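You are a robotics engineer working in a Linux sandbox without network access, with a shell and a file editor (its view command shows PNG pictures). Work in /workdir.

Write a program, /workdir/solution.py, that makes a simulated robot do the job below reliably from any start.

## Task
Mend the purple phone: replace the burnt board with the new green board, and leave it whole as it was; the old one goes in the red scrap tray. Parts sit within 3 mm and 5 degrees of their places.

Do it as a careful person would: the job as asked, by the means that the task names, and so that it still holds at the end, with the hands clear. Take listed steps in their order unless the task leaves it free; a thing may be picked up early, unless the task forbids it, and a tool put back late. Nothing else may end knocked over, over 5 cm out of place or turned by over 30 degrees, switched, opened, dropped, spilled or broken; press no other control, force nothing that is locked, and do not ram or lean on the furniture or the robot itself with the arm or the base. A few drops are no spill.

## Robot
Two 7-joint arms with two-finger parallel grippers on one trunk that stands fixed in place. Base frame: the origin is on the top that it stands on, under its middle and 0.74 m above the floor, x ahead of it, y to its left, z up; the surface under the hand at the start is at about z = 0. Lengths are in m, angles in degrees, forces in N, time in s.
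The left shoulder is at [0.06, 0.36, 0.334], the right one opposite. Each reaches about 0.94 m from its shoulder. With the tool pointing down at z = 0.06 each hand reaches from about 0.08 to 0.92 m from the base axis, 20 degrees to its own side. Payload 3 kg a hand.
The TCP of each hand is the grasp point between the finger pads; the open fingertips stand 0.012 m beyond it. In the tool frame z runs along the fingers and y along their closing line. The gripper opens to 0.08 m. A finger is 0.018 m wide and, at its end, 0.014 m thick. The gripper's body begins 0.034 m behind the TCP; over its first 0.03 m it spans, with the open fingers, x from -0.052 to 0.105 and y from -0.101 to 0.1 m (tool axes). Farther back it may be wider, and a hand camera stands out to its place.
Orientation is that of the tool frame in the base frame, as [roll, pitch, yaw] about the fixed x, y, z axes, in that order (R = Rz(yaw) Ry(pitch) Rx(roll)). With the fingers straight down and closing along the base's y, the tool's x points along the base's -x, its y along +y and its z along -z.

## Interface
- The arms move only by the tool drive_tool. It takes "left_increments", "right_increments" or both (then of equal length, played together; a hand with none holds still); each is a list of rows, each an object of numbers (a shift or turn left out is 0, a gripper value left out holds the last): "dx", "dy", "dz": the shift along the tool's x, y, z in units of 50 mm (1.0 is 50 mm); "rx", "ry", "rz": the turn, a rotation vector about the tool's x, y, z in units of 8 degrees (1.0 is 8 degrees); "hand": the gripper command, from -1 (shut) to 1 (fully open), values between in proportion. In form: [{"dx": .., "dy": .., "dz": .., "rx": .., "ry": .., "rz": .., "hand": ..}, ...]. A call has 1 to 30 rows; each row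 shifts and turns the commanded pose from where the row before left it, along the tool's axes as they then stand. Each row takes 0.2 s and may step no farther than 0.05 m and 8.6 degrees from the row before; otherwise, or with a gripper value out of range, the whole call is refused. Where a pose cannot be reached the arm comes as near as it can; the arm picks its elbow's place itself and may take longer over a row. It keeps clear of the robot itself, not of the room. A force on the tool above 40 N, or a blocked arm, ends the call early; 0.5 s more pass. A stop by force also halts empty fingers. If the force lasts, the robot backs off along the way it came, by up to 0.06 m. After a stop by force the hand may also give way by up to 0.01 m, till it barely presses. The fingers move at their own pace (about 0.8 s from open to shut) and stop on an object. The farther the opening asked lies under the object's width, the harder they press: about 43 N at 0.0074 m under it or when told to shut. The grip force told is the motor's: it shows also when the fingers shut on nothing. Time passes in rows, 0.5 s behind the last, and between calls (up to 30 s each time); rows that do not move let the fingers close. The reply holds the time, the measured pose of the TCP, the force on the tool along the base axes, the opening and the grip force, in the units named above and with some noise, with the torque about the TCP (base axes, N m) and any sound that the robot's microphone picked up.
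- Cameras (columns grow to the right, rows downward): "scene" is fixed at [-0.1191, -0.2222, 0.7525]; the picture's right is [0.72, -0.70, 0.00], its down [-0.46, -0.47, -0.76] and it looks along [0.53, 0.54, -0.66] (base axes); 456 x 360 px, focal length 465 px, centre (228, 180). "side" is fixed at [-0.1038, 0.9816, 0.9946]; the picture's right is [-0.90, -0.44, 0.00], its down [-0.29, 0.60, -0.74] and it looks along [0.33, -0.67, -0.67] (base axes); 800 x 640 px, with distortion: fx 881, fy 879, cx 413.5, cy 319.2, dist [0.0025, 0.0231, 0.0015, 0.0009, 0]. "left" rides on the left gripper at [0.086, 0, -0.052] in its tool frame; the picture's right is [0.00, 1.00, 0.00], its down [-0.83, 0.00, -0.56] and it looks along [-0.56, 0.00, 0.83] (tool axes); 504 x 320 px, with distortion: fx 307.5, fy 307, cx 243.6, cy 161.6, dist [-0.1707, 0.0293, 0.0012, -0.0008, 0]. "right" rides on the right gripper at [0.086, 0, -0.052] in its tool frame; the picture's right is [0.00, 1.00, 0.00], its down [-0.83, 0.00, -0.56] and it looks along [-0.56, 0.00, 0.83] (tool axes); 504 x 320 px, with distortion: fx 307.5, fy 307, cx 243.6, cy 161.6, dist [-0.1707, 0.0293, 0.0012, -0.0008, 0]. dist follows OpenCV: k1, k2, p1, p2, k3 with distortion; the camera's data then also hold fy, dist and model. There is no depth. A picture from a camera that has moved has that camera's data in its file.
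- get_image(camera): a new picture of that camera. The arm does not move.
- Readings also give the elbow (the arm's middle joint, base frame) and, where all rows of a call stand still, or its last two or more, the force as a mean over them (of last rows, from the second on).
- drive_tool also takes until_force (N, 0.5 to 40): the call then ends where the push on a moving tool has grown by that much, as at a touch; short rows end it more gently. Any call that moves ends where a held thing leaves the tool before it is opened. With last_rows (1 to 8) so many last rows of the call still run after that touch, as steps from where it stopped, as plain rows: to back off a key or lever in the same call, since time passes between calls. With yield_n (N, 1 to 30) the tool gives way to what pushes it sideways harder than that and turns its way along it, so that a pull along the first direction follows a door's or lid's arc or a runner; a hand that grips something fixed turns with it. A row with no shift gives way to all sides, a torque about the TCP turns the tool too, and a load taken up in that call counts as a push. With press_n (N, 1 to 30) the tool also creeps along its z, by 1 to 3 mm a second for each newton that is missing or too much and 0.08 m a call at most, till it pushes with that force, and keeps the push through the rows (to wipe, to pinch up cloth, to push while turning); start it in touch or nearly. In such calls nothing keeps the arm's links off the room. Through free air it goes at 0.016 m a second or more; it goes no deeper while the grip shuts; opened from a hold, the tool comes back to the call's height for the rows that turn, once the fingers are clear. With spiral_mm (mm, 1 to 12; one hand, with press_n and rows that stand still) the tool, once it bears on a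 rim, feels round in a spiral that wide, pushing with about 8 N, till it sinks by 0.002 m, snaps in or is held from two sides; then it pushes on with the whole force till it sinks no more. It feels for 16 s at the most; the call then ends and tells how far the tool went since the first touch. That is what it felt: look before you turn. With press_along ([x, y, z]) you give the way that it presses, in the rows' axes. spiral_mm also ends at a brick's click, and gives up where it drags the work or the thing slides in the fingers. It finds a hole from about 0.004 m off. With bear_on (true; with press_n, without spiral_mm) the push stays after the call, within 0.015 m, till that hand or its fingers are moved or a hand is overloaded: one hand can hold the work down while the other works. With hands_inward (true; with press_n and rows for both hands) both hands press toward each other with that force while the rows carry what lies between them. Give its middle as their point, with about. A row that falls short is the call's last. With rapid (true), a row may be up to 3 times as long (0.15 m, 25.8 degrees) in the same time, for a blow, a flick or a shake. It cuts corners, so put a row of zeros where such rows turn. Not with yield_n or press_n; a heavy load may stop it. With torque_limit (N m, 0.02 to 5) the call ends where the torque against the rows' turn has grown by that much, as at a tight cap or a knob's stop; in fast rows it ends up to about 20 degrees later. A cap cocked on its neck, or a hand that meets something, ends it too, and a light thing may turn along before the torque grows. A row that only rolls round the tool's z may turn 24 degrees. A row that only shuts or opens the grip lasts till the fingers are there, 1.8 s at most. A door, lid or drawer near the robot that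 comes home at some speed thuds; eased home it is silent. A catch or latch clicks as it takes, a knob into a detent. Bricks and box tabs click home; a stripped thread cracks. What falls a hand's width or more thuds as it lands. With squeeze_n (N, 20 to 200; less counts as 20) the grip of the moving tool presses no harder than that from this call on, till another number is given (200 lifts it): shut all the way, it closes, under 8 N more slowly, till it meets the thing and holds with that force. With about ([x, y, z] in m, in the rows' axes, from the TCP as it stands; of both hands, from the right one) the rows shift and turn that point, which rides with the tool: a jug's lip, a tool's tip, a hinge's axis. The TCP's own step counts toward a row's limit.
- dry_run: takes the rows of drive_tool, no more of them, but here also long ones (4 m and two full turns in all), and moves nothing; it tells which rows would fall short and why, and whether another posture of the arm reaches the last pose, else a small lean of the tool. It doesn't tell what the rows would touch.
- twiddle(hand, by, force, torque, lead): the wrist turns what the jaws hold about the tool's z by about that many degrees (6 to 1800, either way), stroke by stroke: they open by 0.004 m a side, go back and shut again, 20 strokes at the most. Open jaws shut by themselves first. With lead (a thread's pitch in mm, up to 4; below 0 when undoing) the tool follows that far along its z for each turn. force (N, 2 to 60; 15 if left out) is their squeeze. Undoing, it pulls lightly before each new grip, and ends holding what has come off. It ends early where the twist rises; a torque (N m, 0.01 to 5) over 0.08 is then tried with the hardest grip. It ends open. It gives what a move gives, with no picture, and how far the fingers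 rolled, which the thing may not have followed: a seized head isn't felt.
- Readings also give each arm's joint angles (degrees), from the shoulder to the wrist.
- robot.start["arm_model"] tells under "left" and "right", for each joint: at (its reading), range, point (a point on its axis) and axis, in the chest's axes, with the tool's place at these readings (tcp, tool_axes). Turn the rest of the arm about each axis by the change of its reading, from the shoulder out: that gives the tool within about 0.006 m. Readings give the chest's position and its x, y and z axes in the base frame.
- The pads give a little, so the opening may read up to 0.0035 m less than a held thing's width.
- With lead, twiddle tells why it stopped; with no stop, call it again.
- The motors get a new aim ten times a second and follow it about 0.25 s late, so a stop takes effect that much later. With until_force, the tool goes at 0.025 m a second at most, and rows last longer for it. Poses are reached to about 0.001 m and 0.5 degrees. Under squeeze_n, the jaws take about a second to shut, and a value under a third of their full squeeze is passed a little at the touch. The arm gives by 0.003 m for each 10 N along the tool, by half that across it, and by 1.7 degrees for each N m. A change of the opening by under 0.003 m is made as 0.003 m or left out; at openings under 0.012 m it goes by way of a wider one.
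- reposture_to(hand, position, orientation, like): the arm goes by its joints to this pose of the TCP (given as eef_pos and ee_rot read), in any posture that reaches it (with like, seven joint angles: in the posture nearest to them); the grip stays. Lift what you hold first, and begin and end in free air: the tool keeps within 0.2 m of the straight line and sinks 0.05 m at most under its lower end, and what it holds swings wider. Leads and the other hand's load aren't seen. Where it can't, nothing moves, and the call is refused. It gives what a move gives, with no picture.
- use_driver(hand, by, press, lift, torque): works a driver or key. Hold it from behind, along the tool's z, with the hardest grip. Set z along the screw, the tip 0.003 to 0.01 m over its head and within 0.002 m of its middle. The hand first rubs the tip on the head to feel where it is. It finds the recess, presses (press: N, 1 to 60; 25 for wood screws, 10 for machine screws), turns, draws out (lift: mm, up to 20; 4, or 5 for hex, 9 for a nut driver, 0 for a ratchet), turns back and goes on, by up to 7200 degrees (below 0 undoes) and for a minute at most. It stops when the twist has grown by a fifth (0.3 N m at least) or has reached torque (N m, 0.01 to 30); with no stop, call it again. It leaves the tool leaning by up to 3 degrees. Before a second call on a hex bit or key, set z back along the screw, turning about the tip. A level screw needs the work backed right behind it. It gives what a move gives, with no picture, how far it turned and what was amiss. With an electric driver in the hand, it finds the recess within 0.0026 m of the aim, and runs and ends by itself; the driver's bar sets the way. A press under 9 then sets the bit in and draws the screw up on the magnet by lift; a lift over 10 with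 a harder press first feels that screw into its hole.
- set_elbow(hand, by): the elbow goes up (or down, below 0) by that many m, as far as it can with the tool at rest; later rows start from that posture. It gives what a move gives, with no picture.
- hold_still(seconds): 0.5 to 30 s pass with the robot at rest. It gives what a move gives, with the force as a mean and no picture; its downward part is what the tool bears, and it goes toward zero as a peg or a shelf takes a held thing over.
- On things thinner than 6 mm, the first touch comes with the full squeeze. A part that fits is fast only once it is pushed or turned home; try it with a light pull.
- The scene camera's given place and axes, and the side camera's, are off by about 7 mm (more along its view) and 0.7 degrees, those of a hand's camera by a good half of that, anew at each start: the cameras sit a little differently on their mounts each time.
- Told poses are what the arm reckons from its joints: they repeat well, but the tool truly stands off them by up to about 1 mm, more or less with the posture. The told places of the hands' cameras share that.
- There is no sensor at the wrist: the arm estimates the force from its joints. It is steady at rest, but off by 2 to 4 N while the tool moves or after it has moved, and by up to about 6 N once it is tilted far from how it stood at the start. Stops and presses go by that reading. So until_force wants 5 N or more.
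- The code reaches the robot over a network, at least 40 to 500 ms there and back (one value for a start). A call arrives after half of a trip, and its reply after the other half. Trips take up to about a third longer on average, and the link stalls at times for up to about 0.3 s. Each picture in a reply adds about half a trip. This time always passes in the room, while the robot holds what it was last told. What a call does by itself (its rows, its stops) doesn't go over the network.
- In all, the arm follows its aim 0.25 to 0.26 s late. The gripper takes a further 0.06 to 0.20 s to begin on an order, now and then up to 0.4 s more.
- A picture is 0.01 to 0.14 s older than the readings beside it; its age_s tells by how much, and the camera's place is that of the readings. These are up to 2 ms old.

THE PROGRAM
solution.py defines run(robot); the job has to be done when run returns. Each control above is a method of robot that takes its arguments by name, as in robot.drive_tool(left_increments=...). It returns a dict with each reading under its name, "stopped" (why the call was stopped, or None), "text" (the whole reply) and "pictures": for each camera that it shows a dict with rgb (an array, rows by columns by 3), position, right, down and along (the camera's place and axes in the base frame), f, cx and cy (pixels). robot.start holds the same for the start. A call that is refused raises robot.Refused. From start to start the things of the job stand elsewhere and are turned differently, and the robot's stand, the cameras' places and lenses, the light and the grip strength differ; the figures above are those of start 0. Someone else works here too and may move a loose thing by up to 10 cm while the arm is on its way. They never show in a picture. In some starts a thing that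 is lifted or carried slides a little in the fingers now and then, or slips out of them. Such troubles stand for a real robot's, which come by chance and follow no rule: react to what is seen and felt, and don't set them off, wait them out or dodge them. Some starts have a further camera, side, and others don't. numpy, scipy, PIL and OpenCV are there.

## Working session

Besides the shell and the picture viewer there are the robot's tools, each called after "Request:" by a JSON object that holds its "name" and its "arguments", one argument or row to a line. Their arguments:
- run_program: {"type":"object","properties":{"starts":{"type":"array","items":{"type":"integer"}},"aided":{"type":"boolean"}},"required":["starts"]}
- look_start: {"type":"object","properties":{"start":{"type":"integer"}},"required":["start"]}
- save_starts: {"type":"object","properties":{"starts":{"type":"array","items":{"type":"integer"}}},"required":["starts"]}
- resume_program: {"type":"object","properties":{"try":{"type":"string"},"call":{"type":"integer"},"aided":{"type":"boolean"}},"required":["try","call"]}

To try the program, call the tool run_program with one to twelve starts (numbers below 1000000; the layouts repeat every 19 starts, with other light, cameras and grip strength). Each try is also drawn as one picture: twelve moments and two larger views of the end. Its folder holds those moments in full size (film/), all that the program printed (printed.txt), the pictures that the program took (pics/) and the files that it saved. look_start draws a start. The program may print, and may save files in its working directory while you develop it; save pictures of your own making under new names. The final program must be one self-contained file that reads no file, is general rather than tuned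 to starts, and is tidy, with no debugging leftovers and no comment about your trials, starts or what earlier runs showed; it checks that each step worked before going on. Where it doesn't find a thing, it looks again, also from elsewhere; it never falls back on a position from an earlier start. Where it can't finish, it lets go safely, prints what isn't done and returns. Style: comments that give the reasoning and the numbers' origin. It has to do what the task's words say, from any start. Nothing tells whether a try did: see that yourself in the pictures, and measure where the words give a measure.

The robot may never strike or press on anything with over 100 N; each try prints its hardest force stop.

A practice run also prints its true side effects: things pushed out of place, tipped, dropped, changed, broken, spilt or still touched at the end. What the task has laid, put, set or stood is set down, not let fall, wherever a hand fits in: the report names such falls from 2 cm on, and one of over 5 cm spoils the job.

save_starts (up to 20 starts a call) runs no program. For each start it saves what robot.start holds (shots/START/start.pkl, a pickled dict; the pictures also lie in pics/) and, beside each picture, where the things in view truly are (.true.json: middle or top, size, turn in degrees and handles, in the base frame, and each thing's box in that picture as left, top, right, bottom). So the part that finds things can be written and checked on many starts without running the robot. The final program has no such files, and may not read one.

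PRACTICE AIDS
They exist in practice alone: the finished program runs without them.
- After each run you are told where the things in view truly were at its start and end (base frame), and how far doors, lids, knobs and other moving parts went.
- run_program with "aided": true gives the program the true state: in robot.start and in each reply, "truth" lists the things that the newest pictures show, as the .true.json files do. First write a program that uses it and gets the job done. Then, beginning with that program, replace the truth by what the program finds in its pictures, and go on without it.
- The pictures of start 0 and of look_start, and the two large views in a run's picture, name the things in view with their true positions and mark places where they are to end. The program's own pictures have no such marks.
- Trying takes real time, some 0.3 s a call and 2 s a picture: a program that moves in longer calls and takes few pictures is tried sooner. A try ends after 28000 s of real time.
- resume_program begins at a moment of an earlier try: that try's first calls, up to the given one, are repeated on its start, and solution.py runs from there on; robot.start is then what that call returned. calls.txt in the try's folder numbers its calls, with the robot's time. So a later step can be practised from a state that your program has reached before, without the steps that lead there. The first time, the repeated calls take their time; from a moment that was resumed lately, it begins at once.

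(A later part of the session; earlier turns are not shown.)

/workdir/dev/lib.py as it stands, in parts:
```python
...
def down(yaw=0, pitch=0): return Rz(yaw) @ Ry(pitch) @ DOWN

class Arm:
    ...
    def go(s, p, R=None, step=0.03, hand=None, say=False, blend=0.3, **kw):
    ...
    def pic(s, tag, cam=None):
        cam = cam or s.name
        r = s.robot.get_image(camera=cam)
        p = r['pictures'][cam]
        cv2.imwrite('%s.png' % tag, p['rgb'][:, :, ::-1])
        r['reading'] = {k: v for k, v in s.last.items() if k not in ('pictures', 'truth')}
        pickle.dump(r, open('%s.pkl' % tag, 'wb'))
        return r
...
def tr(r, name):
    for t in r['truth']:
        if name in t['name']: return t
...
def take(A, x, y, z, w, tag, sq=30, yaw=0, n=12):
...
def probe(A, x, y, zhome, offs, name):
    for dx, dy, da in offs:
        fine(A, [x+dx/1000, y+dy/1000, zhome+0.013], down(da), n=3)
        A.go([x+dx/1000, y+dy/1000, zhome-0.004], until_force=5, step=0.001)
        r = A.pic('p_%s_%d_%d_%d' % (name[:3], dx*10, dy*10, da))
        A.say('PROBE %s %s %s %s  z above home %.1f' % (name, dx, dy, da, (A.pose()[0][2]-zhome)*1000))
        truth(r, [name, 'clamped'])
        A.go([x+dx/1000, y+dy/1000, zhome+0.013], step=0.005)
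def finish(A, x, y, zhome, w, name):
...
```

```bash
cd /workdir; d=runs/009_start0; cut -c1-190 $d/printed.txt | grep -v "^fine\|T clamped" | sed 's/\["stopped.*//; s/.stops so far.*//' | head -150
```

```text
grip 0.0200 | t 317.3 [0.3176, -0.1099, 0.0131] [179.7, 0.1, 179.9] F [1.2, 0.2, -0.5] T [0.02, 0.19, -0.01] gap 0.0474 25.6 []
PROBE speaker 0 1.5 0  z above home 4.0 | t 328.2 [0.2826, 0.1019, 0.0493] [-179.9, -0.2, 179.9] F [0.7, 0.4, 1.6] T [-0.13, 0.22, 0.05] gap 0.0474 25.6 
    T white speaker bar [0.283, 0.102, 0.038] [0.048, 0.009, 0.005] -90.0 1 [0.036, 0.041]
PROBE speaker 0 2.5 0  z above home 4.1 | t 333.9 [0.2823, 0.1028, 0.0494] [-179.9, 0.2, -180.0] F [0.0, 0.2, 1.2] T [-0.07, 0.0, 0.07] gap 0.0474 26.0 
    T white speaker bar [0.282, 0.102, 0.039] [0.048, 0.009, 0.005] -90.0 0 [0.036, 0.041]
PROBE speaker 1.5 0 0  z above home 1.2 | t 343.4 [0.2839, 0.0999, 0.0465] [179.7, -0.1, 180.0] F [1.3, -1.3, 2.8] T [0.13, 0.24, -0.02] gap 0.0474 25.6 
    T white speaker bar [0.284, 0.1, 0.036] [0.048, 0.009, 0.005] -90.0 0 [0.034, 0.038]
PROBE speaker 2.5 0 0  z above home 1.5 | t 352.8 [0.2851, 0.1004, 0.0468] [179.7, -0.1, 180.0] F [-0.1, -1.5, 0.5] T [0.26, -0.05, 0.01] gap 0.0474 25.6 
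    T white speaker bar [0.285, 0.1, 0.036] [0.048, 0.009, 0.005] -90.0 0 [0.034, 0.038]
PROBE speaker -1.5 0 0  z above home 1.3 | t 362.4 [0.2811, 0.1, 0.0466] [179.8, -0.2, 179.9] F [0.5, 0.5, 0.5] T [-0.05, 0.1, 0.09] gap 0.0474 25.1 
    T white speaker bar [0.281, 0.1, 0.036] [0.048, 0.009, 0.005] -90.0 0 [0.034, 0.038]
PROBE speaker -2.5 0 0  z above home 4.5 | t 371.8 [0.2797, 0.0996, 0.0498] [179.8, -0.2, 179.9] F [-0.4, 0.5, 2.5] T [-0.1, 0.11, -0.02] gap 0.0474 25.8 
    T white speaker bar [0.28, 0.099, 0.039] [0.048, 0.009, 0.005] -90.0 0 [0.037, 0.041]
PROBE speaker 0 0 3  z above home 1.4 | t 378.3 [0.2817, 0.1005, 0.0467] [-179.9, 0.0, -176.9] F [-0.7, 0.0, 2.3] T [0.1, -0.01, 0.21] gap 0.0474 25.8 
    T white speaker bar [0.282, 0.1, 0.036] [0.048, 0.009, 0.005] -87.0 0 [0.034, 0.038]
go [0.282  0.1    0.0413] | t 389.8 [0.2823, 0.0998, 0.0491] [-179.9, 0.0, -179.9] F [-0.3, 1.2, -0.7] T [-0.01, 0.13, 0.01] gap 0.0474 25.7 
press | t 390.8 [0.2818, 0.1, 0.048] [-179.9, 0.0, -179.9] F [-1.5, 0.9, -0.1] T [0.04, 0.22, 0.02] gap 0.0474 25.8 []
press | t 391.8 [0.2819, 0.1002, 0.047] [-179.9, 0.0, -179.9] F [-1.4, 1.0, 0.7] T [0.11, 0.19, 0.05] gap 0.0474 25.5 []
press | t 392.8 [0.2818, 0.1001, 0.0468] [-179.9, 0.0, -179.9] F [-1.4, 1.2, 0.6] T [0.12, 0.18, 0.06] gap 0.0474 25.9 []
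press | t 393.9 [0.2819, 0.1002, 0.0465] [-179.9, 0.0, -179.9] F [-1.7, 1.0, 2.4] T [0.12, 0.14, 0.02] gap 0.0474 25.3 []
press | t 395.0 [0.2819, 0.1002, 0.0465] [-180.0, 0.0, -179.9] F [-1.7, 0.7, 3.1] T [0.13, 0.14, 0.03] gap 0.0474 25.4 []
press | t 396.0 [0.2818, 0.1002, 0.0465] [-180.0, 0.0, -179.9] F [-2.1, 0.0, 5.4] T [0.13, 0.13, 0.01] gap 0.0474 25.1 []
press | t 397.0 [0.2818, 0.1004, 0.0464] [-180.0, 0.0, -179.9] F [-2.6, -1.0, 7.9] T [0.11, 0.14, 0.02] gap 0.0474 25.6 []
press | t 398.1 [0.2819, 0.1005, 0.0464] [-180.0, 0.0, -179.9] F [-2.6, -0.8, 7.8] T [0.12, 0.15, 0.03] gap 0.0474 25.7 []
press | t 399.1 [0.2819, 0.1007, 0.0463] [-180.0, 0.0, -179.9] F [-3.2, -2.1, 10.4] T [0.09, 0.15, 0.01] gap 0.0474 25.4 []
press | t 400.1 [0.2821, 0.1007, 0.0462] [-180.0, 0.1, -179.9] F [-3.9, -3.5, 13.1] T [0.12, 0.15, 0.0] gap 0.0474 25.6 []
press | t 401.1 [0.2822, 0.1008, 0.0462] [-180.0, 0.1, -179.9] F [-3.6, -2.7, 12.5] T [0.03, 0.15, -0.06] gap 0.0474 25.6 []
press | t 402.1 [0.2821, 0.1008, 0.0461] [-180.0, 0.2, -179.9] F [-2.5, -2.5, 14.9] T [0.07, 0.03, -0.07] gap 0.0474 25.9 ['heard: snap']
grip 0.0600 | t 404.3 [0.2817, 0.1004, 0.047] [-180.0, 0.2, -179.9] F [0.6, -0.6, 0.7] T [-0.07, 0.18, -0.06] gap 0.0603 0.0 ['heard: pop']
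    T white speaker bar [0.281, 0.1, 0.036] [0.048, 0.009, 0.005] -90.0 0 [0.034, 0.038]
grip 0.0200 | t 418.2 [0.3897, -0.1102, 0.013] [-179.9, 0.4, 179.7] F [1.5, -0.3, -0.5] T [0.07, 0.18, -0.14] gap 0.0429 28.6 [
PROBE silver 0 1.5 0  z above home 1.3 | t 429.8 [0.3189, 0.1008, 0.0466] [180.0, 0.0, -179.9] F [0.3, -0.3, 2.0] T [0.08, 0.19, 0.13] gap 0.0429 29.0 [
    T silver battery pack [0.319, 0.1, 0.037] [0.044, 0.061, 0.006] -90.0 0 [0.033, 0.04]
PROBE silver 0 2.5 0  z above home 1.6 | t 436.2 [0.3185, 0.1012, 0.0469] [180.0, 0.0, -179.9] F [-0.4, -0.7, 0.4] T [0.01, 0.04, 0.04] gap 0.0429 29.0 [
    T silver battery pack [0.319, 0.101, 0.037] [0.044, 0.061, 0.006] -90.0 0 [0.034, 0.04]
PROBE silver 1.5 0 0  z above home 1.4 | t 445.7 [0.3194, 0.1008, 0.0467] [-179.9, 0.0, -179.9] F [-2.1, -0.5, 0.3] T [0.06, 0.2, -0.01] gap 0.0429 29.3 [
    T silver battery pack [0.32, 0.101, 0.037] [0.044, 0.061, 0.006] -90.0 0 [0.033, 0.04]
PROBE silver 2.5 0 0  z above home 1.3 | t 455.5 [0.3212, 0.1003, 0.0466] [-180.0, 0.0, -179.9] F [1.1, 0.0, 0.8] T [-0.06, 0.12, -0.07] gap 0.0429 28.4 [
    T silver battery pack [0.322, 0.1, 0.037] [0.044, 0.061, 0.006] -90.0 0 [0.033, 0.04]
PROBE silver -1.5 0 0  z above home 1.3 | t 464.8 [0.3182, 0.1006, 0.0466] [-180.0, 0.0, -179.9] F [1.0, 1.0, 0.4] T [-0.03, 0.16, -0.01] gap 0.0429 28.6 [
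    T silver battery pack [0.319, 0.1, 0.037] [0.044, 0.061, 0.006] -90.0 0 [0.033, 0.04]
PROBE silver -2.5 0 0  z above home 1.4 | t 474.7 [0.3165, 0.0999, 0.0467] [-180.0, 0.0, -179.9] F [0.9, 0.1, 1.8] T [0.04, 0.19, 0.1] gap 0.0429 29.7 [
    T silver battery pack [0.317, 0.1, 0.037] [0.044, 0.061, 0.006] -90.0 0 [0.034, 0.04]
PROBE silver 0 0 3  z above home 1.4 | t 481.4 [0.3189, 0.1006, 0.0467] [-180.0, 0.1, -177.3] F [0.3, 0.2, 1.4] T [0.08, 0.08, 0.12] gap 0.0429 28.6 [
    T silver battery pack [0.32, 0.1, 0.037] [0.044, 0.061, 0.006] -87.0 0 [0.034, 0.04]
go [0.319  0.1    0.0413] | t 493.7 [0.319, 0.1003, 0.0466] [180.0, 0.0, -180.0] F [0.0, 0.2, 2.0] T [-0.01, 0.1, -0.01] gap 0.0429 28.6 [
press | t 494.7 [0.319, 0.1004, 0.0466] [180.0, 0.0, -180.0] F [0.2, 0.1, 1.8] T [0.0, 0.1, 0.02] gap 0.0429 28.8 [
press | t 495.7 [0.3191, 0.1005, 0.0466] [180.0, 0.1, -180.0] F [0.2, -0.3, 4.1] T [-0.02, 0.08, 0.02] gap 0.0429 28.9 [
press | t 496.7 [0.319, 0.1002, 0.0465] [179.9, 0.1, -180.0] F [-0.2, 1.6, 5.8] T [0.01, 0.06, 0.02] gap 0.0429 28.9 [
press | t 497.8 [0.3192, 0.1007, 0.0465] [180.0, 0.1, -180.0] F [-0.6, -1.1, 8.7] T [-0.04, 0.1, -0.02] gap 0.0429 28.3 [
press | t 498.8 [0.3191, 0.1008, 0.0465] [180.0, 0.1, -180.0] F [-0.5, -0.7, 8.2] T [-0.02, 0.09, -0.02] gap 0.0429 29.1 [
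press | t 499.8 [0.3192, 0.1007, 0.0465] [179.9, 0.1, -180.0] F [-1.1, 0.3, 10.1] T [-0.05, 0.09, -0.02] gap 0.0429 29.2 [
press | t 500.8 [0.3192, 0.1006, 0.0465] [179.9, 0.1, -180.0] F [-1.1, 0.2, 10.2] T [-0.03, 0.11, -0.01] gap 0.0429 28.7 [
press | t 501.8 [0.3192, 0.1007, 0.0464] [179.9, 0.1, -180.0] F [-1.6, -0.2, 12.6] T [-0.06, 0.11, -0.01] gap 0.0429 28.4 [
press | t 502.8 [0.3192, 0.1008, 0.0464] [179.9, 0.1, -180.0] F [-2.2, -1.1, 14.8] T [-0.04, 0.1, -0.02] gap 0.0429 29.4 [
press | t 503.9 [0.3193, 0.101, 0.0463] [179.8, 0.1, -180.0] F [-2.7, -1.9, 17.3] T [-0.06, 0.12, -0.02] gap 0.0429 28.8 [
press | t 504.9 [0.3192, 0.101, 0.0463] [179.8, 0.1, -180.0] F [-2.8, -1.9, 17.4] T [-0.05, 0.12, -0.02] gap 0.0429 28.3 [
press | t 506.0 [0.3193, 0.1011, 0.0463] [179.8, 0.2, -180.0] F [-3.3, -2.9, 19.8] T [-0.06, 0.13, -0.04] gap 0.0429 28.9 [
press | t 507.0 [0.3187, 0.1006, 0.0453] [180.0, 0.1, -180.0] F [-4.4, -4.6, 20.9] T [-0.15, 0.24, 0.0] gap 0.0429 29.1 ['heard: snap', 
grip 0.0560 | t 508.8 [0.3187, 0.1006, 0.0452] [180.0, 0.1, -180.0] F [1.2, 0.4, 1.4] T [-0.03, 0.22, 0.02] gap 0.0558 0.0 [
    T silver battery pack [0.319, 0.1, 0.035] [0.044, 0.061, 0.006] -90.0 0 [0.032, 0.038]
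grip 0.0200 | t 520.0 [0.2597, -0.0203, 0.0134] [179.7, -0.3, -179.9] F [1.1, -0.1, 0.6] T [0.06, 0.12, -0.1] gap 0.0522 27.2 [
PROBE aerial 0 1.5 0  z above home 1.5 | t 529.8 [0.2758, 0.101, 0.046] [180.0, -0.3, 180.0] F [0.5, -0.7, 1.9] T [0.01, 0.28, 0.01] gap 0.0522 27.0 [
    T black aerial cover [0.276, 0.101, 0.036] [0.053, 0.022, 0.007] -90.0 0 [0.032, 0.04]
PROBE aerial 0 2.5 0  z above home 5.6 | t 538.6 [0.2758, 0.1024, 0.0501] [-179.7, 0.0, -179.9] F [1.6, 0.8, 1.6] T [-0.09, 0.21, 0.05] gap 0.0522 26.5 [
    T black aerial cover [0.276, 0.102, 0.04] [0.053, 0.022, 0.007] -90.0 1 [0.036, 0.044]
PROBE aerial 1.5 0 0  z above home 1.6 | t 545.0 [0.2776, 0.1002, 0.0461] [179.9, 0.0, -179.9] F [1.3, 0.3, 2.5] T [0.02, 0.25, 0.04] gap 0.0522 27.0 [
    T black aerial cover [0.278, 0.1, 0.036] [0.053, 0.022, 0.007] -90.0 0 [0.032, 0.04]
PROBE aerial 2.5 0 0  z above home 2.7 | t 552.7 [0.2788, 0.1001, 0.0472] [179.9, 0.0, -179.9] F [1.0, -0.1, 1.4] T [0.04, 0.14, -0.03] gap 0.0522 26.6 [
    T black aerial cover [0.279, 0.1, 0.037] [0.053, 0.022, 0.007] -90.0 0 [0.034, 0.041]
PROBE aerial -1.5 0 0  z above home 1.6 | t 562.3 [0.2752, 0.1003, 0.0461] [-179.8, -0.3, 179.6] F [2.2, -0.2, 0.0] T [0.12, 0.13, 0.1] gap 0.0522 27.0 [
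    T black aerial cover [0.276, 0.1, 0.036] [0.053, 0.022, 0.007] -90.0 0 [0.032, 0.04]
PROBE aerial -2.5 0 0  z above home 1.5 | t 572.0 [0.2734, 0.1, 0.046] [179.9, 0.0, -179.9] F [0.1, -0.9, 2.3] T [0.01, 0.01, -0.05] gap 0.0522 26.7 [
    T black aerial cover [0.274, 0.1, 0.036] [0.053, 0.022, 0.007] -90.0 0 [0.032, 0.04]
PROBE aerial 0 0 3  z above home 1.6 | t 581.5 [0.276, 0.1006, 0.0461] [-179.9, -0.2, -177.0] F [-0.3, -0.3, 3.1] T [0.04, 0.13, 0.1] gap 0.0522 26.9 [
    T black aerial cover [0.276, 0.1, 0.036] [0.053, 0.022, 0.007] -87.0 0 [0.032, 0.04]
go [0.276  0.1    0.0405] | t 588.7 [0.2765, 0.1003, 0.0507] [179.7, 0.1, 179.7] F [0.7, -0.5, 1.3] T [0.09, 0.13, 0.02] gap 0.0522 27.3 [
press | t 589.7 [0.2765, 0.1003, 0.0504] [179.7, 0.1, 179.7] F [0.7, -0.6, 2.2] T [0.11, 0.12, 0.04] gap 0.0522 27.1 [
press | t 590.7 [0.2767, 0.1005, 0.0499] [179.6, 0.2, 179.7] F [0.5, -0.4, 3.3] T [0.08, 0.04, 0.01] gap 0.0522 26.9 [
press | t 591.8 [0.2765, 0.1004, 0.0497] [179.5, 0.2, 179.7] F [1.1, -0.1, 4.2] T [0.1, 0.03, -0.02] gap 0.0522 27.3 [
press | t 592.8 [0.2763, 0.1004, 0.0498] [179.5, 0.2, 179.7] F [0.5, -0.3, 4.1] T [0.11, 0.02, 0.0] gap 0.0522 26.7 [
press | t 593.8 [0.2764, 0.101, 0.0495] [179.4, 0.2, 179.7] F [0.6, -0.5, 6.1] T [0.08, -0.08, 0.04] gap 0.0522 26.8 [
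press | t 594.8 [0.2764, 0.1012, 0.0495] [179.4, 0.2, 179.8] F [-0.6, -0.3, 6.8] T [0.05, -0.05, 0.08] gap 0.0522 26.8 [
press | t 595.8 [0.2764, 0.1015, 0.0493] [179.3, 0.3, 179.7] F [-0.1, -0.7, 8.9] T [0.18, -0.03, 0.04] gap 0.0522 27.0 [
press | t 596.8 [0.2764, 0.1015, 0.0492] [179.2, 0.3, 179.8] F [0.4, 0.6, 8.8] T [0.19, -0.05, 0.04] gap 0.0522 27.3 [
press | t 597.8 [0.2756, 0.1004, 0.0448] [179.8, -0.1, 179.9] F [-2.1, -0.2, 3.8] T [-0.07, 0.26, 0.1] gap 0.0522 27.2 ['heard: snap, snap', 
grip 0.0650 | t 599.6 [0.2756, 0.1003, 0.0447] [179.8, -0.2, 179.9] F [0.8, -0.1, 0.2] T [-0.09, 0.15, 0.07] gap 0.0653 0.1 [
    T black aerial cover [0.276, 0.1, 0.035] [0.053, 0.022, 0.007] -90.0 0 [0.031, 0.038]
grip 0.0200 | t 613.5 [0.3604, -0.0198, 0.0132] [179.7, -0.2, 179.9] F [-0.9, -0.6, -0.2] T [0.15, 0.11, -0.03] gap 0.0202 0.0 [
PROBE purple 0 1.5 0  z above home 7.4 | t 625.0 [0.3251, 0.1016, 0.0509] [179.9, 0.2, -179.9] F [1.2, -0.1, 2.6] T [-0.01, 0.22, 0.08] gap 0.0202 0.1 [
    T purple back cover [0.284, -0.036, 0.005] [0.058, 0.126, 0.01] -88.0 0 [0.0, 0.01]
PROBE purple 0 2.5 0  z above home 7.3 | t 633.3 [0.3247, 0.1021, 0.0508] [-180.0, 0.0, 179.7] F [0.6, -0.4, 1.2] T [0.03, 0.1, 0.13] gap 0.0202 0.1 [
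    T purple back cover [0.284, -0.036, 0.005] [0.058, 0.126, 0.01] -88.0 0 [0.0, 0.01]
PROBE purple 1.5 0 0  z above home 7.5 | t 638.5 [0.3265, 0.0998, 0.051] [-180.0, 0.0, 179.7] F [0.6, -0.5, 0.5] T [-0.01, 0.18, 0.17] gap 0.0202 0.1 [
    T purple back cover [0.284, -0.036, 0.005] [0.058, 0.126, 0.01] -88.0 0 [0.0, 0.01]
PROBE purple 2.5 0 0  z above home 7.5 | t 646.9 [0.3277, 0.1, 0.051] [-180.0, 0.0, 179.7] F [0.5, -0.3, 1.6] T [0.05, 0.13, 0.21] gap 0.0202 0.1 [
    T purple back cover [0.284, -0.036, 0.005] [0.058, 0.126, 0.01] -88.0 0 [0.0, 0.01]
PROBE purple -1.5 0 0  z above home 7.3 | t 652.0 [0.324, 0.1002, 0.0508] [180.0, 0.0, -179.8] F [0.5, 0.0, 1.6] T [-0.15, 0.14, -0.02] gap 0.0202 0.0 [
    T purple back cover [0.284, -0.036, 0.005] [0.058, 0.126, 0.01] -88.0 0 [0.0, 0.01]
PROBE purple -2.5 0 0  z above home 7.4 | t 660.3 [0.3226, 0.1, 0.0509] [180.0, 0.0, 179.7] F [-0.1, -0.7, 1.0] T [0.02, -0.02, 0.03] gap 0.0202 0.1 [
    T purple back cover [0.284, -0.036, 0.005] [0.058, 0.126, 0.01] -88.0 0 [0.0, 0.01]
PROBE purple 0 0 1  z above home 7.4 | t 665.4 [0.3252, 0.1, 0.0509] [-180.0, 0.0, -178.9] F [-0.1, -0.6, 2.1] T [0.03, 0.15, -0.02] gap 0.0202 0.1 [
    T purple back cover [0.284, -0.036, 0.005] [0.058, 0.126, 0.01] -88.0 0 [0.0, 0.01]
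PROBE purple 0 0 2  z above home 7.5 | t 671.6 [0.3254, 0.1003, 0.051] [-180.0, 0.0, -177.9] F [1.5, -0.7, 1.5] T [0.03, 0.26, 0.07] gap 0.0202 0.1 [
    T purple back cover [0.284, -0.036, 0.005] [0.058, 0.126, 0.01] -88.0 0 [0.0, 0.01]
go [0.325  0.1    0.0395] | t 676.8 [0.3251, 0.1002, 0.051] [180.0, 0.0, -179.9] F [0.6, -0.4, 0.8] T [0.02, 0.11, -0.03] gap 0.0202 0.0 [
press | t 677.8 [0.3251, 0.1003, 0.051] [180.0, 0.0, -179.9] F [0.4, -1.1, 3.2] T [0.04, 0.14, 0.0] gap 0.0202 0.0 [
press | t 678.8 [0.3251, 0.1003, 0.051] [180.0, 0.0, -179.9] F [0.4, -1.2, 3.4] T [0.04, 0.12, 0.0] gap 0.0202 0.1 [
press | t 679.9 [0.3252, 0.1003, 0.051] [180.0, 0.0, -179.9] F [-0.4, -2.3, 6.1] T [0.0, 0.14, -0.03] gap 0.0202 0.1 [
press | t 680.9 [0.3252, 0.1003, 0.0509] [180.0, 0.0, -179.9] F [-0.8, -3.2, 8.4] T [0.0, 0.15, -0.01] gap 0.0202 0.1 [
press | t 681.9 [0.3252, 0.1003, 0.0509] [180.0, 0.0, -179.9] F [-0.9, -3.4, 8.6] T [-0.01, 0.17, 0.0] gap 0.0202 0.1 [
press | t 683.0 [0.3252, 0.1004, 0.0509] [180.0, 0.0, -179.9] F [-1.4, -4.2, 10.9] T [-0.03, 0.17, -0.01] gap 0.0202 0.0 [
press | t 684.0 [0.3252, 0.1004, 0.0509] [180.0, 0.0, -179.9] F [-2.0, -5.3, 13.6] T [-0.03, 0.16, 0.0] gap 0.0202 0.1 [
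press | t 685.0 [0.3252, 0.1004, 0.0509] [180.0, 0.0, -179.9] F [-2.0, -5.4, 13.5] T [-0.02, 0.15, -0.01] gap 0.0202 0.1 [
press | t 686.0 [0.3252, 0.1004, 0.0509] [180.0, 0.0, -179.9] F [-2.5, -6.3, 16.0] T [-0.03, 0.19, 0.0] gap 0.0202 0.1 [
press | t 687.1 [0.3252, 0.1004, 0.0509] [180.0, 0.0, -179.9] F [-3.0, -7.2, 18.4] T [-0.06, 0.21, 0.0] gap 0.0202 0.0 [
press | t 688.1 [0.3252, 0.1004, 0.0509] [180.0, 0.0, -179.9] F [-3.5, -8.2, 21.1] T [-0.06, 0.23, 0.0] gap 0.0202 0.0 [
press | t 689.1 [0.3252, 0.1004, 0.0509] [180.0, 0.0, -179.9] F [-3.5, -8.2, 21.0] T [-0.04, 0.22, -0.01] gap 0.0202 0.0 [
press | t 690.1 [0.3252, 0.1004, 0.0509] [180.0, 0.0, -179.9] F [-4.1, -9.2, 23.4] T [-0.07, 0.23, -0.01] gap 0.0202 0.1 [
press | t 691.3 [0.3252, 0.1004, 0.0509] [180.0, 0.0, -179.9] F [-4.5, -9.9, 25.7] T [-0.07, 0.26, -0.01] gap 0.0202 0.0 [
press | t 692.3 [0.3252, 0.1004, 0.0509] [180.0, 0.0, -179.9] F [-4.7, -10.2, 25.9] T [-0.1, 0.25, 0.0] gap 0.0202 0.1 [
press | t 693.3 [0.3252, 0.1004, 0.0509] [180.0, 0.0, -179.9] F [-5.2, -11.1, 28.4] T [-0.11, 0.25, -0.01] gap 0.0202 0.0 [
press | t 694.4 [0.3252, 0.1004, 0.0509] [180.0, 0.0, -179.9] F [-5.8, -12.1, 31.1] T [-0.13, 0.25, -0.01] gap 0.0202 0.0 [
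press | t 695.4 [0.3252, 0.1004, 0.0509] [180.0, 0.0, -179.9] F [-5.8, -12.0, 31.0] T [-0.13, 0.27, -0.02] gap 0.0202 0.0 [
press | t 696.4 [0.3252, 0.1004, 0.0509] [180.0, 0.0, -179.9] F [-6.3, -13.0, 33.3] T [-0.12, 0.29, 0.01] gap 0.0202 0.1 [
press | t 697.6 [0.3252, 0.1005, 0.0509] [-179.9, 0.0, -179.9] F [-0.1, -0.4, 2.0] T [0.03, 0.05, -0.03] gap 0.0202 0.1 [
press | t 698.6 [0.3252, 0.1005, 0.051] [180.0, 0.0, -179.9] F [-0.8, -1.1, 3.4] T [0.01, 0.09, -0.03] gap 0.0202 0.1 [
press | t 699.6 [0.3252, 0.1005, 0.051] [180.0, 0.0, -179.9] F [-0.7, -1.1, 3.2] T [0.01, 0.08, -0.02] gap 0.0202 0.0 [
press | t 700.7 [0.3252, 0.1005, 0.051] [180.0, 0.0, -179.9] F [-1.3, -2.1, 5.7] T [0.01, 0.1, -0.03] gap 0.0202 0.1 [
press | t 701.7 [0.3253, 0.1005, 0.0509] [180.0, 0.0, -179.9] F [-1.8, -3.2, 8.4] T [0.01, 0.1, -0.01] gap 0.0202 0.0 [
press | t 702.7 [0.3253, 0.1006, 0.0509] [180.0, 0.0, -179.9] F [-2.3, -4.0, 10.6] T [-0.04, 0.12, -0.03] gap 0.0202 0.0 [
grip 0.0700 | t 704.8 [0.3252, 0.1003, 0.0509] [180.0, 0.0, -179.9] F [-0.5, -0.4, 0.1] T [0.07, 0.01, -0.05] gap 0.0699 0.2 [
    T purple back cover [0.284, -0.036, 0.005] [0.058, 0.126, 0.01] -88.0 0 [0.0, 0.01]
```

```bash
cd /workdir; d=runs/009_start0; grep -n " 60[0-9]\.[0-9] s\| 59[89]\.[0-9] s" $d/calls.txt; python3 - <<'EOF'
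import pickle,glob,os
for f in sorted(glob.glob('/workdir/runs/009_start0/*.pkl'), key=os.path.getmtime):
    r=pickle.load(open(f,'rb'))
    c=[t['centre'] for t in r['truth'] if 'purple' in t['name']]
    print(os.path.basename(f), r['reading']['time'], c)
EOF
```

```text
492:492 599.6 s drive_tool
493:493 600.7 s drive_tool
494:494 601.1 s get_image
495:495 603.0 s drive_tool
496:496 603.3 s get_image
497:497 605.5 s drive_tool
498:498 606.5 s drive_tool
499:499 607.5 s drive_tool
500:500 608.5 s drive_tool
501:501 609.5 s drive_tool
spk_pre.pkl 307.1 [[0.36, -0.02, 0.005]]
spk_open.pkl 314.7 [[0.36, -0.02, 0.005]]
spk_g.pkl 317.3 [[0.36, -0.02, 0.005]]
spk_up.pkl 319.8 [[0.36, -0.02, 0.005]]
p_spe_0_15_0.pkl 328.2 [[0.36, -0.02, 0.005]]
p_spe_0_25_0.pkl 333.9 [[0.36, -0.02, 0.005]]
p_spe_15_0_0.pkl 343.4 [[0.36, -0.02, 0.005]]
p_spe_25_0_0.pkl 352.8 [[0.36, -0.02, 0.005]]
p_spe_-15_0_0.pkl 362.4 [[0.36, -0.02, 0.005]]
p_spe_-25_0_0.pkl 371.8 [[0.36, -0.02, 0.005]]
p_spe_0_0_3.pkl 378.3 [[0.36, -0.02, 0.005]]
spe_over.pkl 386.3 [[0.36, -0.02, 0.005]]
spe_done.pkl 405.3 [[0.36, -0.02, 0.005]]
bat_pre.pkl 408.3 [[0.36, -0.02, 0.005]]
bat_open.pkl 416.1 [[0.36, -0.02, 0.005]]
bat_g.pkl 418.2 [[0.36, -0.02, 0.005]]
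bat_up.pkl 420.7 [[0.36, -0.02, 0.005]]
p_sil_0_15_0.pkl 429.8 [[0.36, -0.02, 0.005]]
p_sil_0_25_0.pkl 436.2 [[0.36, -0.02, 0.005]]
p_sil_15_0_0.pkl 445.7 [[0.36, -0.02, 0.005]]
p_sil_25_0_0.pkl 455.5 [[0.36, -0.02, 0.005]]
p_sil_-15_0_0.pkl 464.8 [[0.36, -0.02, 0.005]]
p_sil_-25_0_0.pkl 474.7 [[0.36, -0.02, 0.005]]
p_sil_0_0_3.pkl 481.4 [[0.36, -0.02, 0.005]]
sil_over.pkl 489.4 [[0.36, -0.02, 0.005]]
sil_done.pkl 510.0 [[0.36, -0.02, 0.005]]
aer_pre.pkl 512.3 [[0.36, -0.02, 0.005]]
aer_open.pkl 517.9 [[0.36, -0.02, 0.005]]
aer_g.pkl 520.0 [[0.36, -0.02, 0.005]]
aer_up.pkl 522.6 [[0.36, -0.02, 0.005]]
p_aer_0_15_0.pkl 529.8 [[0.36, -0.02, 0.005]]
p_aer_0_25_0.pkl 538.6 [[0.36, -0.02, 0.005]]
p_aer_15_0_0.pkl 545.0 [[0.36, -0.02, 0.005]]
p_aer_25_0_0.pkl 552.7 [[0.36, -0.02, 0.005]]
p_aer_-15_0_0.pkl 562.3 [[0.36, -0.02, 0.005]]
p_aer_-25_0_0.pkl 572.0 [[0.36, -0.02, 0.005]]
p_aer_0_0_3.pkl 581.5 [[0.36, -0.02, 0.005]]
aer_over.pkl 585.5 [[0.36, -0.02, 0.005]]
aer_done.pkl 600.7 [[0.36, -0.02, 0.005]]
cov_pre.pkl 603.0 [[0.36, -0.02, 0.005]]
cov_open.pkl 610.6 [[0.284, -0.036, 0.005]]
cov_g.pkl 613.5 [[0.284, -0.036, 0.005]]
cov_up.pkl 616.0 [[0.284, -0.036, 0.005]]
p_pur_0_15_0.pkl 625.0 [[0.284, -0.036, 0.005]]
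p_pur_0_25_0.pkl 633.3 [[0.284, -0.036, 0.005]]
p_pur_15_0_0.pkl 638.5 [[0.284, -0.036, 0.005]]
p_pur_25_0_0.pkl 646.9 [[0.284, -0.036, 0.005]]
p_pur_-15_0_0.pkl 652.0 [[0.284, -0.036, 0.005]]
p_pur_-25_0_0.pkl 660.3 [[0.284, -0.036, 0.005]]
p_pur_0_0_1.pkl 665.4 [[0.284, -0.036, 0.005]]
p_pur_0_0_2.pkl 671.6 [[0.284, -0.036, 0.005]]
pur_over.pkl 674.2 [[0.284, -0.036, 0.005]]
pur_done.pkl 705.8 [[0.284, -0.036, 0.005]]
```

```bash
cd /workdir; cat > dev/e9.py <<'EOF'
def run(robot):
    A = Arm(robot, 'right')
    offs = [(0,1.0,0),(0,2,0),(0,-1,0),(0,-2,0),(1.0,0,0),(2,0,0),(-1,0,0),(-2,0,0),(0,0,1),(0,0,2),(0,0,0)]
    for k in range(3):
        t = tr(A.pic('x'), 'purple'); print(t)
        x, y, _ = t['centre']
        A.go([x, y, 0.06], down(t['yaw']+90), hand=0.9)
        A.go([x, y, 0.03])
        t2 = tr(A.pic('x'), 'purple'); print(t2)
        if t2['centre'] == t['centre']: break
        A.go([x, y, 0.06])
    take(A, x, y, 0.0135, 0.058, 'cov', n=0, yaw=t['yaw']+90)
    A.go([0.325, 0.1, 0.07], down())
    probe(A, 0.325, 0.1, 0.0435, offs, 'purple')
    finish(A, 0.325, 0.1, 0.0435, 0.058, 'purple')
EOF
cat dev/lib.py dev/e9.py > solution.py
```

```text
(no output)
```

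Request:
{"name": "resume_program", "arguments": {
  "try": "009_start0",
  "call": 495,
  "aided": true
}}

```text
start 0: the program ran to its end; ended at 736 s after 108 calls; force stops 1, the hardest at 40 N; side effects: none; picture: runs/010_start0/film.png
truly, at the start (base frame, m): new green board middle [0.239, 0.234, 0.016], turned -79.0 degrees; purple back cover middle [0.325, 0.1, 0.035], turned -90.0 degrees; scrap top [0.38, 0.255, 0.004], turned -90.0 degrees; leaflet middle [0.582, 0.171, 0.133], turned -93.0 degrees; red scrap tray middle [0.38, 0.255, 0.01], turned -90.0 degrees; clamped phone middle [0.329, 0.1, 0.019], turned -90.0 degrees; port board rest middle [0.237, 0.234, 0.007], turned -79.0 degrees
truly, at the end (base frame, m): new green board middle [0.281, 0.1, 0.034], turned -90.0 degrees; silver battery pack middle [0.319, 0.1, 0.035], turned -90.0 degrees; black aerial cover middle [0.277, 0.1, 0.035], turned -90.0 degrees; purple back cover middle [0.327, 0.101, 0.035], turned -90.0 degrees; burnt board middle [0.382, 0.255, 0.007], turned -90.0 degrees; scrap top [0.38, 0.255, 0.004], turned -90.0 degrees; clamped phone middle [0.329, 0.1, 0.019], turned -90.0 degrees; port board rest middle [0.237, 0.234, 0.007], turned -79.0 degrees; red scrap tray middle [0.38, 0.255, 0.01], turned -90.0 degrees; leaflet middle [0.582, 0.171, 0.133], turned -93.0 degrees
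0574 26.6 ['stops so far: 1, the hardest at 40 N']
press | t 720.0 [0.3245, 0.1, 0.0454] [180.0, -0.1, 179.9] F [-1.0, 2.2, 1.4] T [-0.06, 0.19, -0.02] gap 0.0574 26.6 ['stops so far: 1, the hardest at 40 N']
press | t 721.0 [0.3246, 0.1001, 0.0452] [180.0, 0.0, 179.9] F [-1.4, 2.0, 3.0] T [-0.12, 0.19, 0.03] gap 0.0574 25.8 ['stops so far: 1, the hardest at 40 N']
press | t 722.0 [0.3246, 0.1001, 0.0452] [180.0, 0.0, 179.9] F [-1.4, 2.0, 2.9] T [-0.11, 0.19, 0.03] gap 0.0574 26.6 ['stops so far: 1, the hardest at 40 N']
press | t 723.0 [0.3247, 0.1002, 0.0451] [180.0, 0.0, 179.9] F [-2.0, 1.3, 5.5] T [-0.16, 0.18, 0.05] gap 0.0574 26.9 ['stops so far: 1, the hardest at 40 N']
press | t 724.0 [0.3247, 0.1003, 0.0451] [180.0, 0.0, 179.9] F [-2.7, 0.5, 8.0] T [-0.14, 0.19, 0.03] gap 0.0574 26.6 ['stops so far: 1, the hardest at 40 N']
press | t 725.0 [0.3248, 0.1004, 0.0451] [180.0, 0.0, 179.9] F [-2.7, 0.5, 8.0] T [-0.14, 0.2, 0.02] gap 0.0574 26.7 ['stops so far: 1, the hardest at 40 N']
press | t 726.1 [0.3248, 0.1005, 0.045] [-180.0, 0.1, 179.9] F [-3.3, -0.6, 10.5] T [-0.16, 0.19, 0.02] gap 0.0574 26.2 ['stops so far: 1, the hardest at 40 N']
press | t 727.1 [0.3247, 0.1007, 0.0449] [-180.0, 0.1, 179.9] F [-3.9, -1.6, 13.1] T [-0.18, 0.19, 0.03] gap 0.0574 26.4 ['stops so far: 1, the hardest at 40 N']
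press | t 728.1 [0.3247, 0.1008, 0.0449] [-180.0, 0.1, 179.9] F [-3.9, -1.6, 12.9] T [-0.17, 0.19, 0.04] gap 0.0574 26.7 ['stops so far: 1, the hardest at 40 N']
press | t 729.1 [0.3248, 0.1009, 0.0448] [-180.0, 0.0, 179.9] F [-4.3, -2.7, 15.5] T [-0.18, 0.25, 0.03] gap 0.0574 26.9 ['stops so far: 1, the hardest at 40 N']
press | t 730.1 [0.3247, 0.1008, 0.0448] [179.9, -0.1, 179.9] F [-2.7, -1.9, 17.3] T [-0.19, 0.33, 0.04] gap 0.0574 25.9 ['stops so far: 1, the hardest at 40 N']
press | t 731.1 [0.3247, 0.1008, 0.0448] [179.9, -0.1, 179.9] F [-2.7, -1.8, 17.2] T [-0.19, 0.32, 0.04] gap 0.0574 26.7 ['stops so far: 1, the hardest at 40 N']
press | t 732.4 [0.3246, 0.1008, 0.0445] [180.0, -0.1, 179.9] F [-3.4, -2.3, 18.7] T [-0.18, 0.12, 0.02] gap 0.0574 26.7 ['heard: snap', 'stops so far: 1, the hardest at 40 N']
grip 0.0700 | t 734.0 [0.3246, 0.1008, 0.0445] [180.0, 0.0, 179.9] F [1.3, 0.1, 1.2] T [-0.07, 0.15, 0.03] gap 0.0704 0.0 ['heard: pop', 'stops so far: 1, the hardest at 40 N']
    T purple back cover [0.327, 0.101, 0.035] [0.058, 0.126, 0.01] -90.0 1 [0.029, 0.041]
    T clamped phone [0.329, 0.1, 0.019] [0.12, 0.178, 0.038] -90.0 0 [0.0, 0.038]
```

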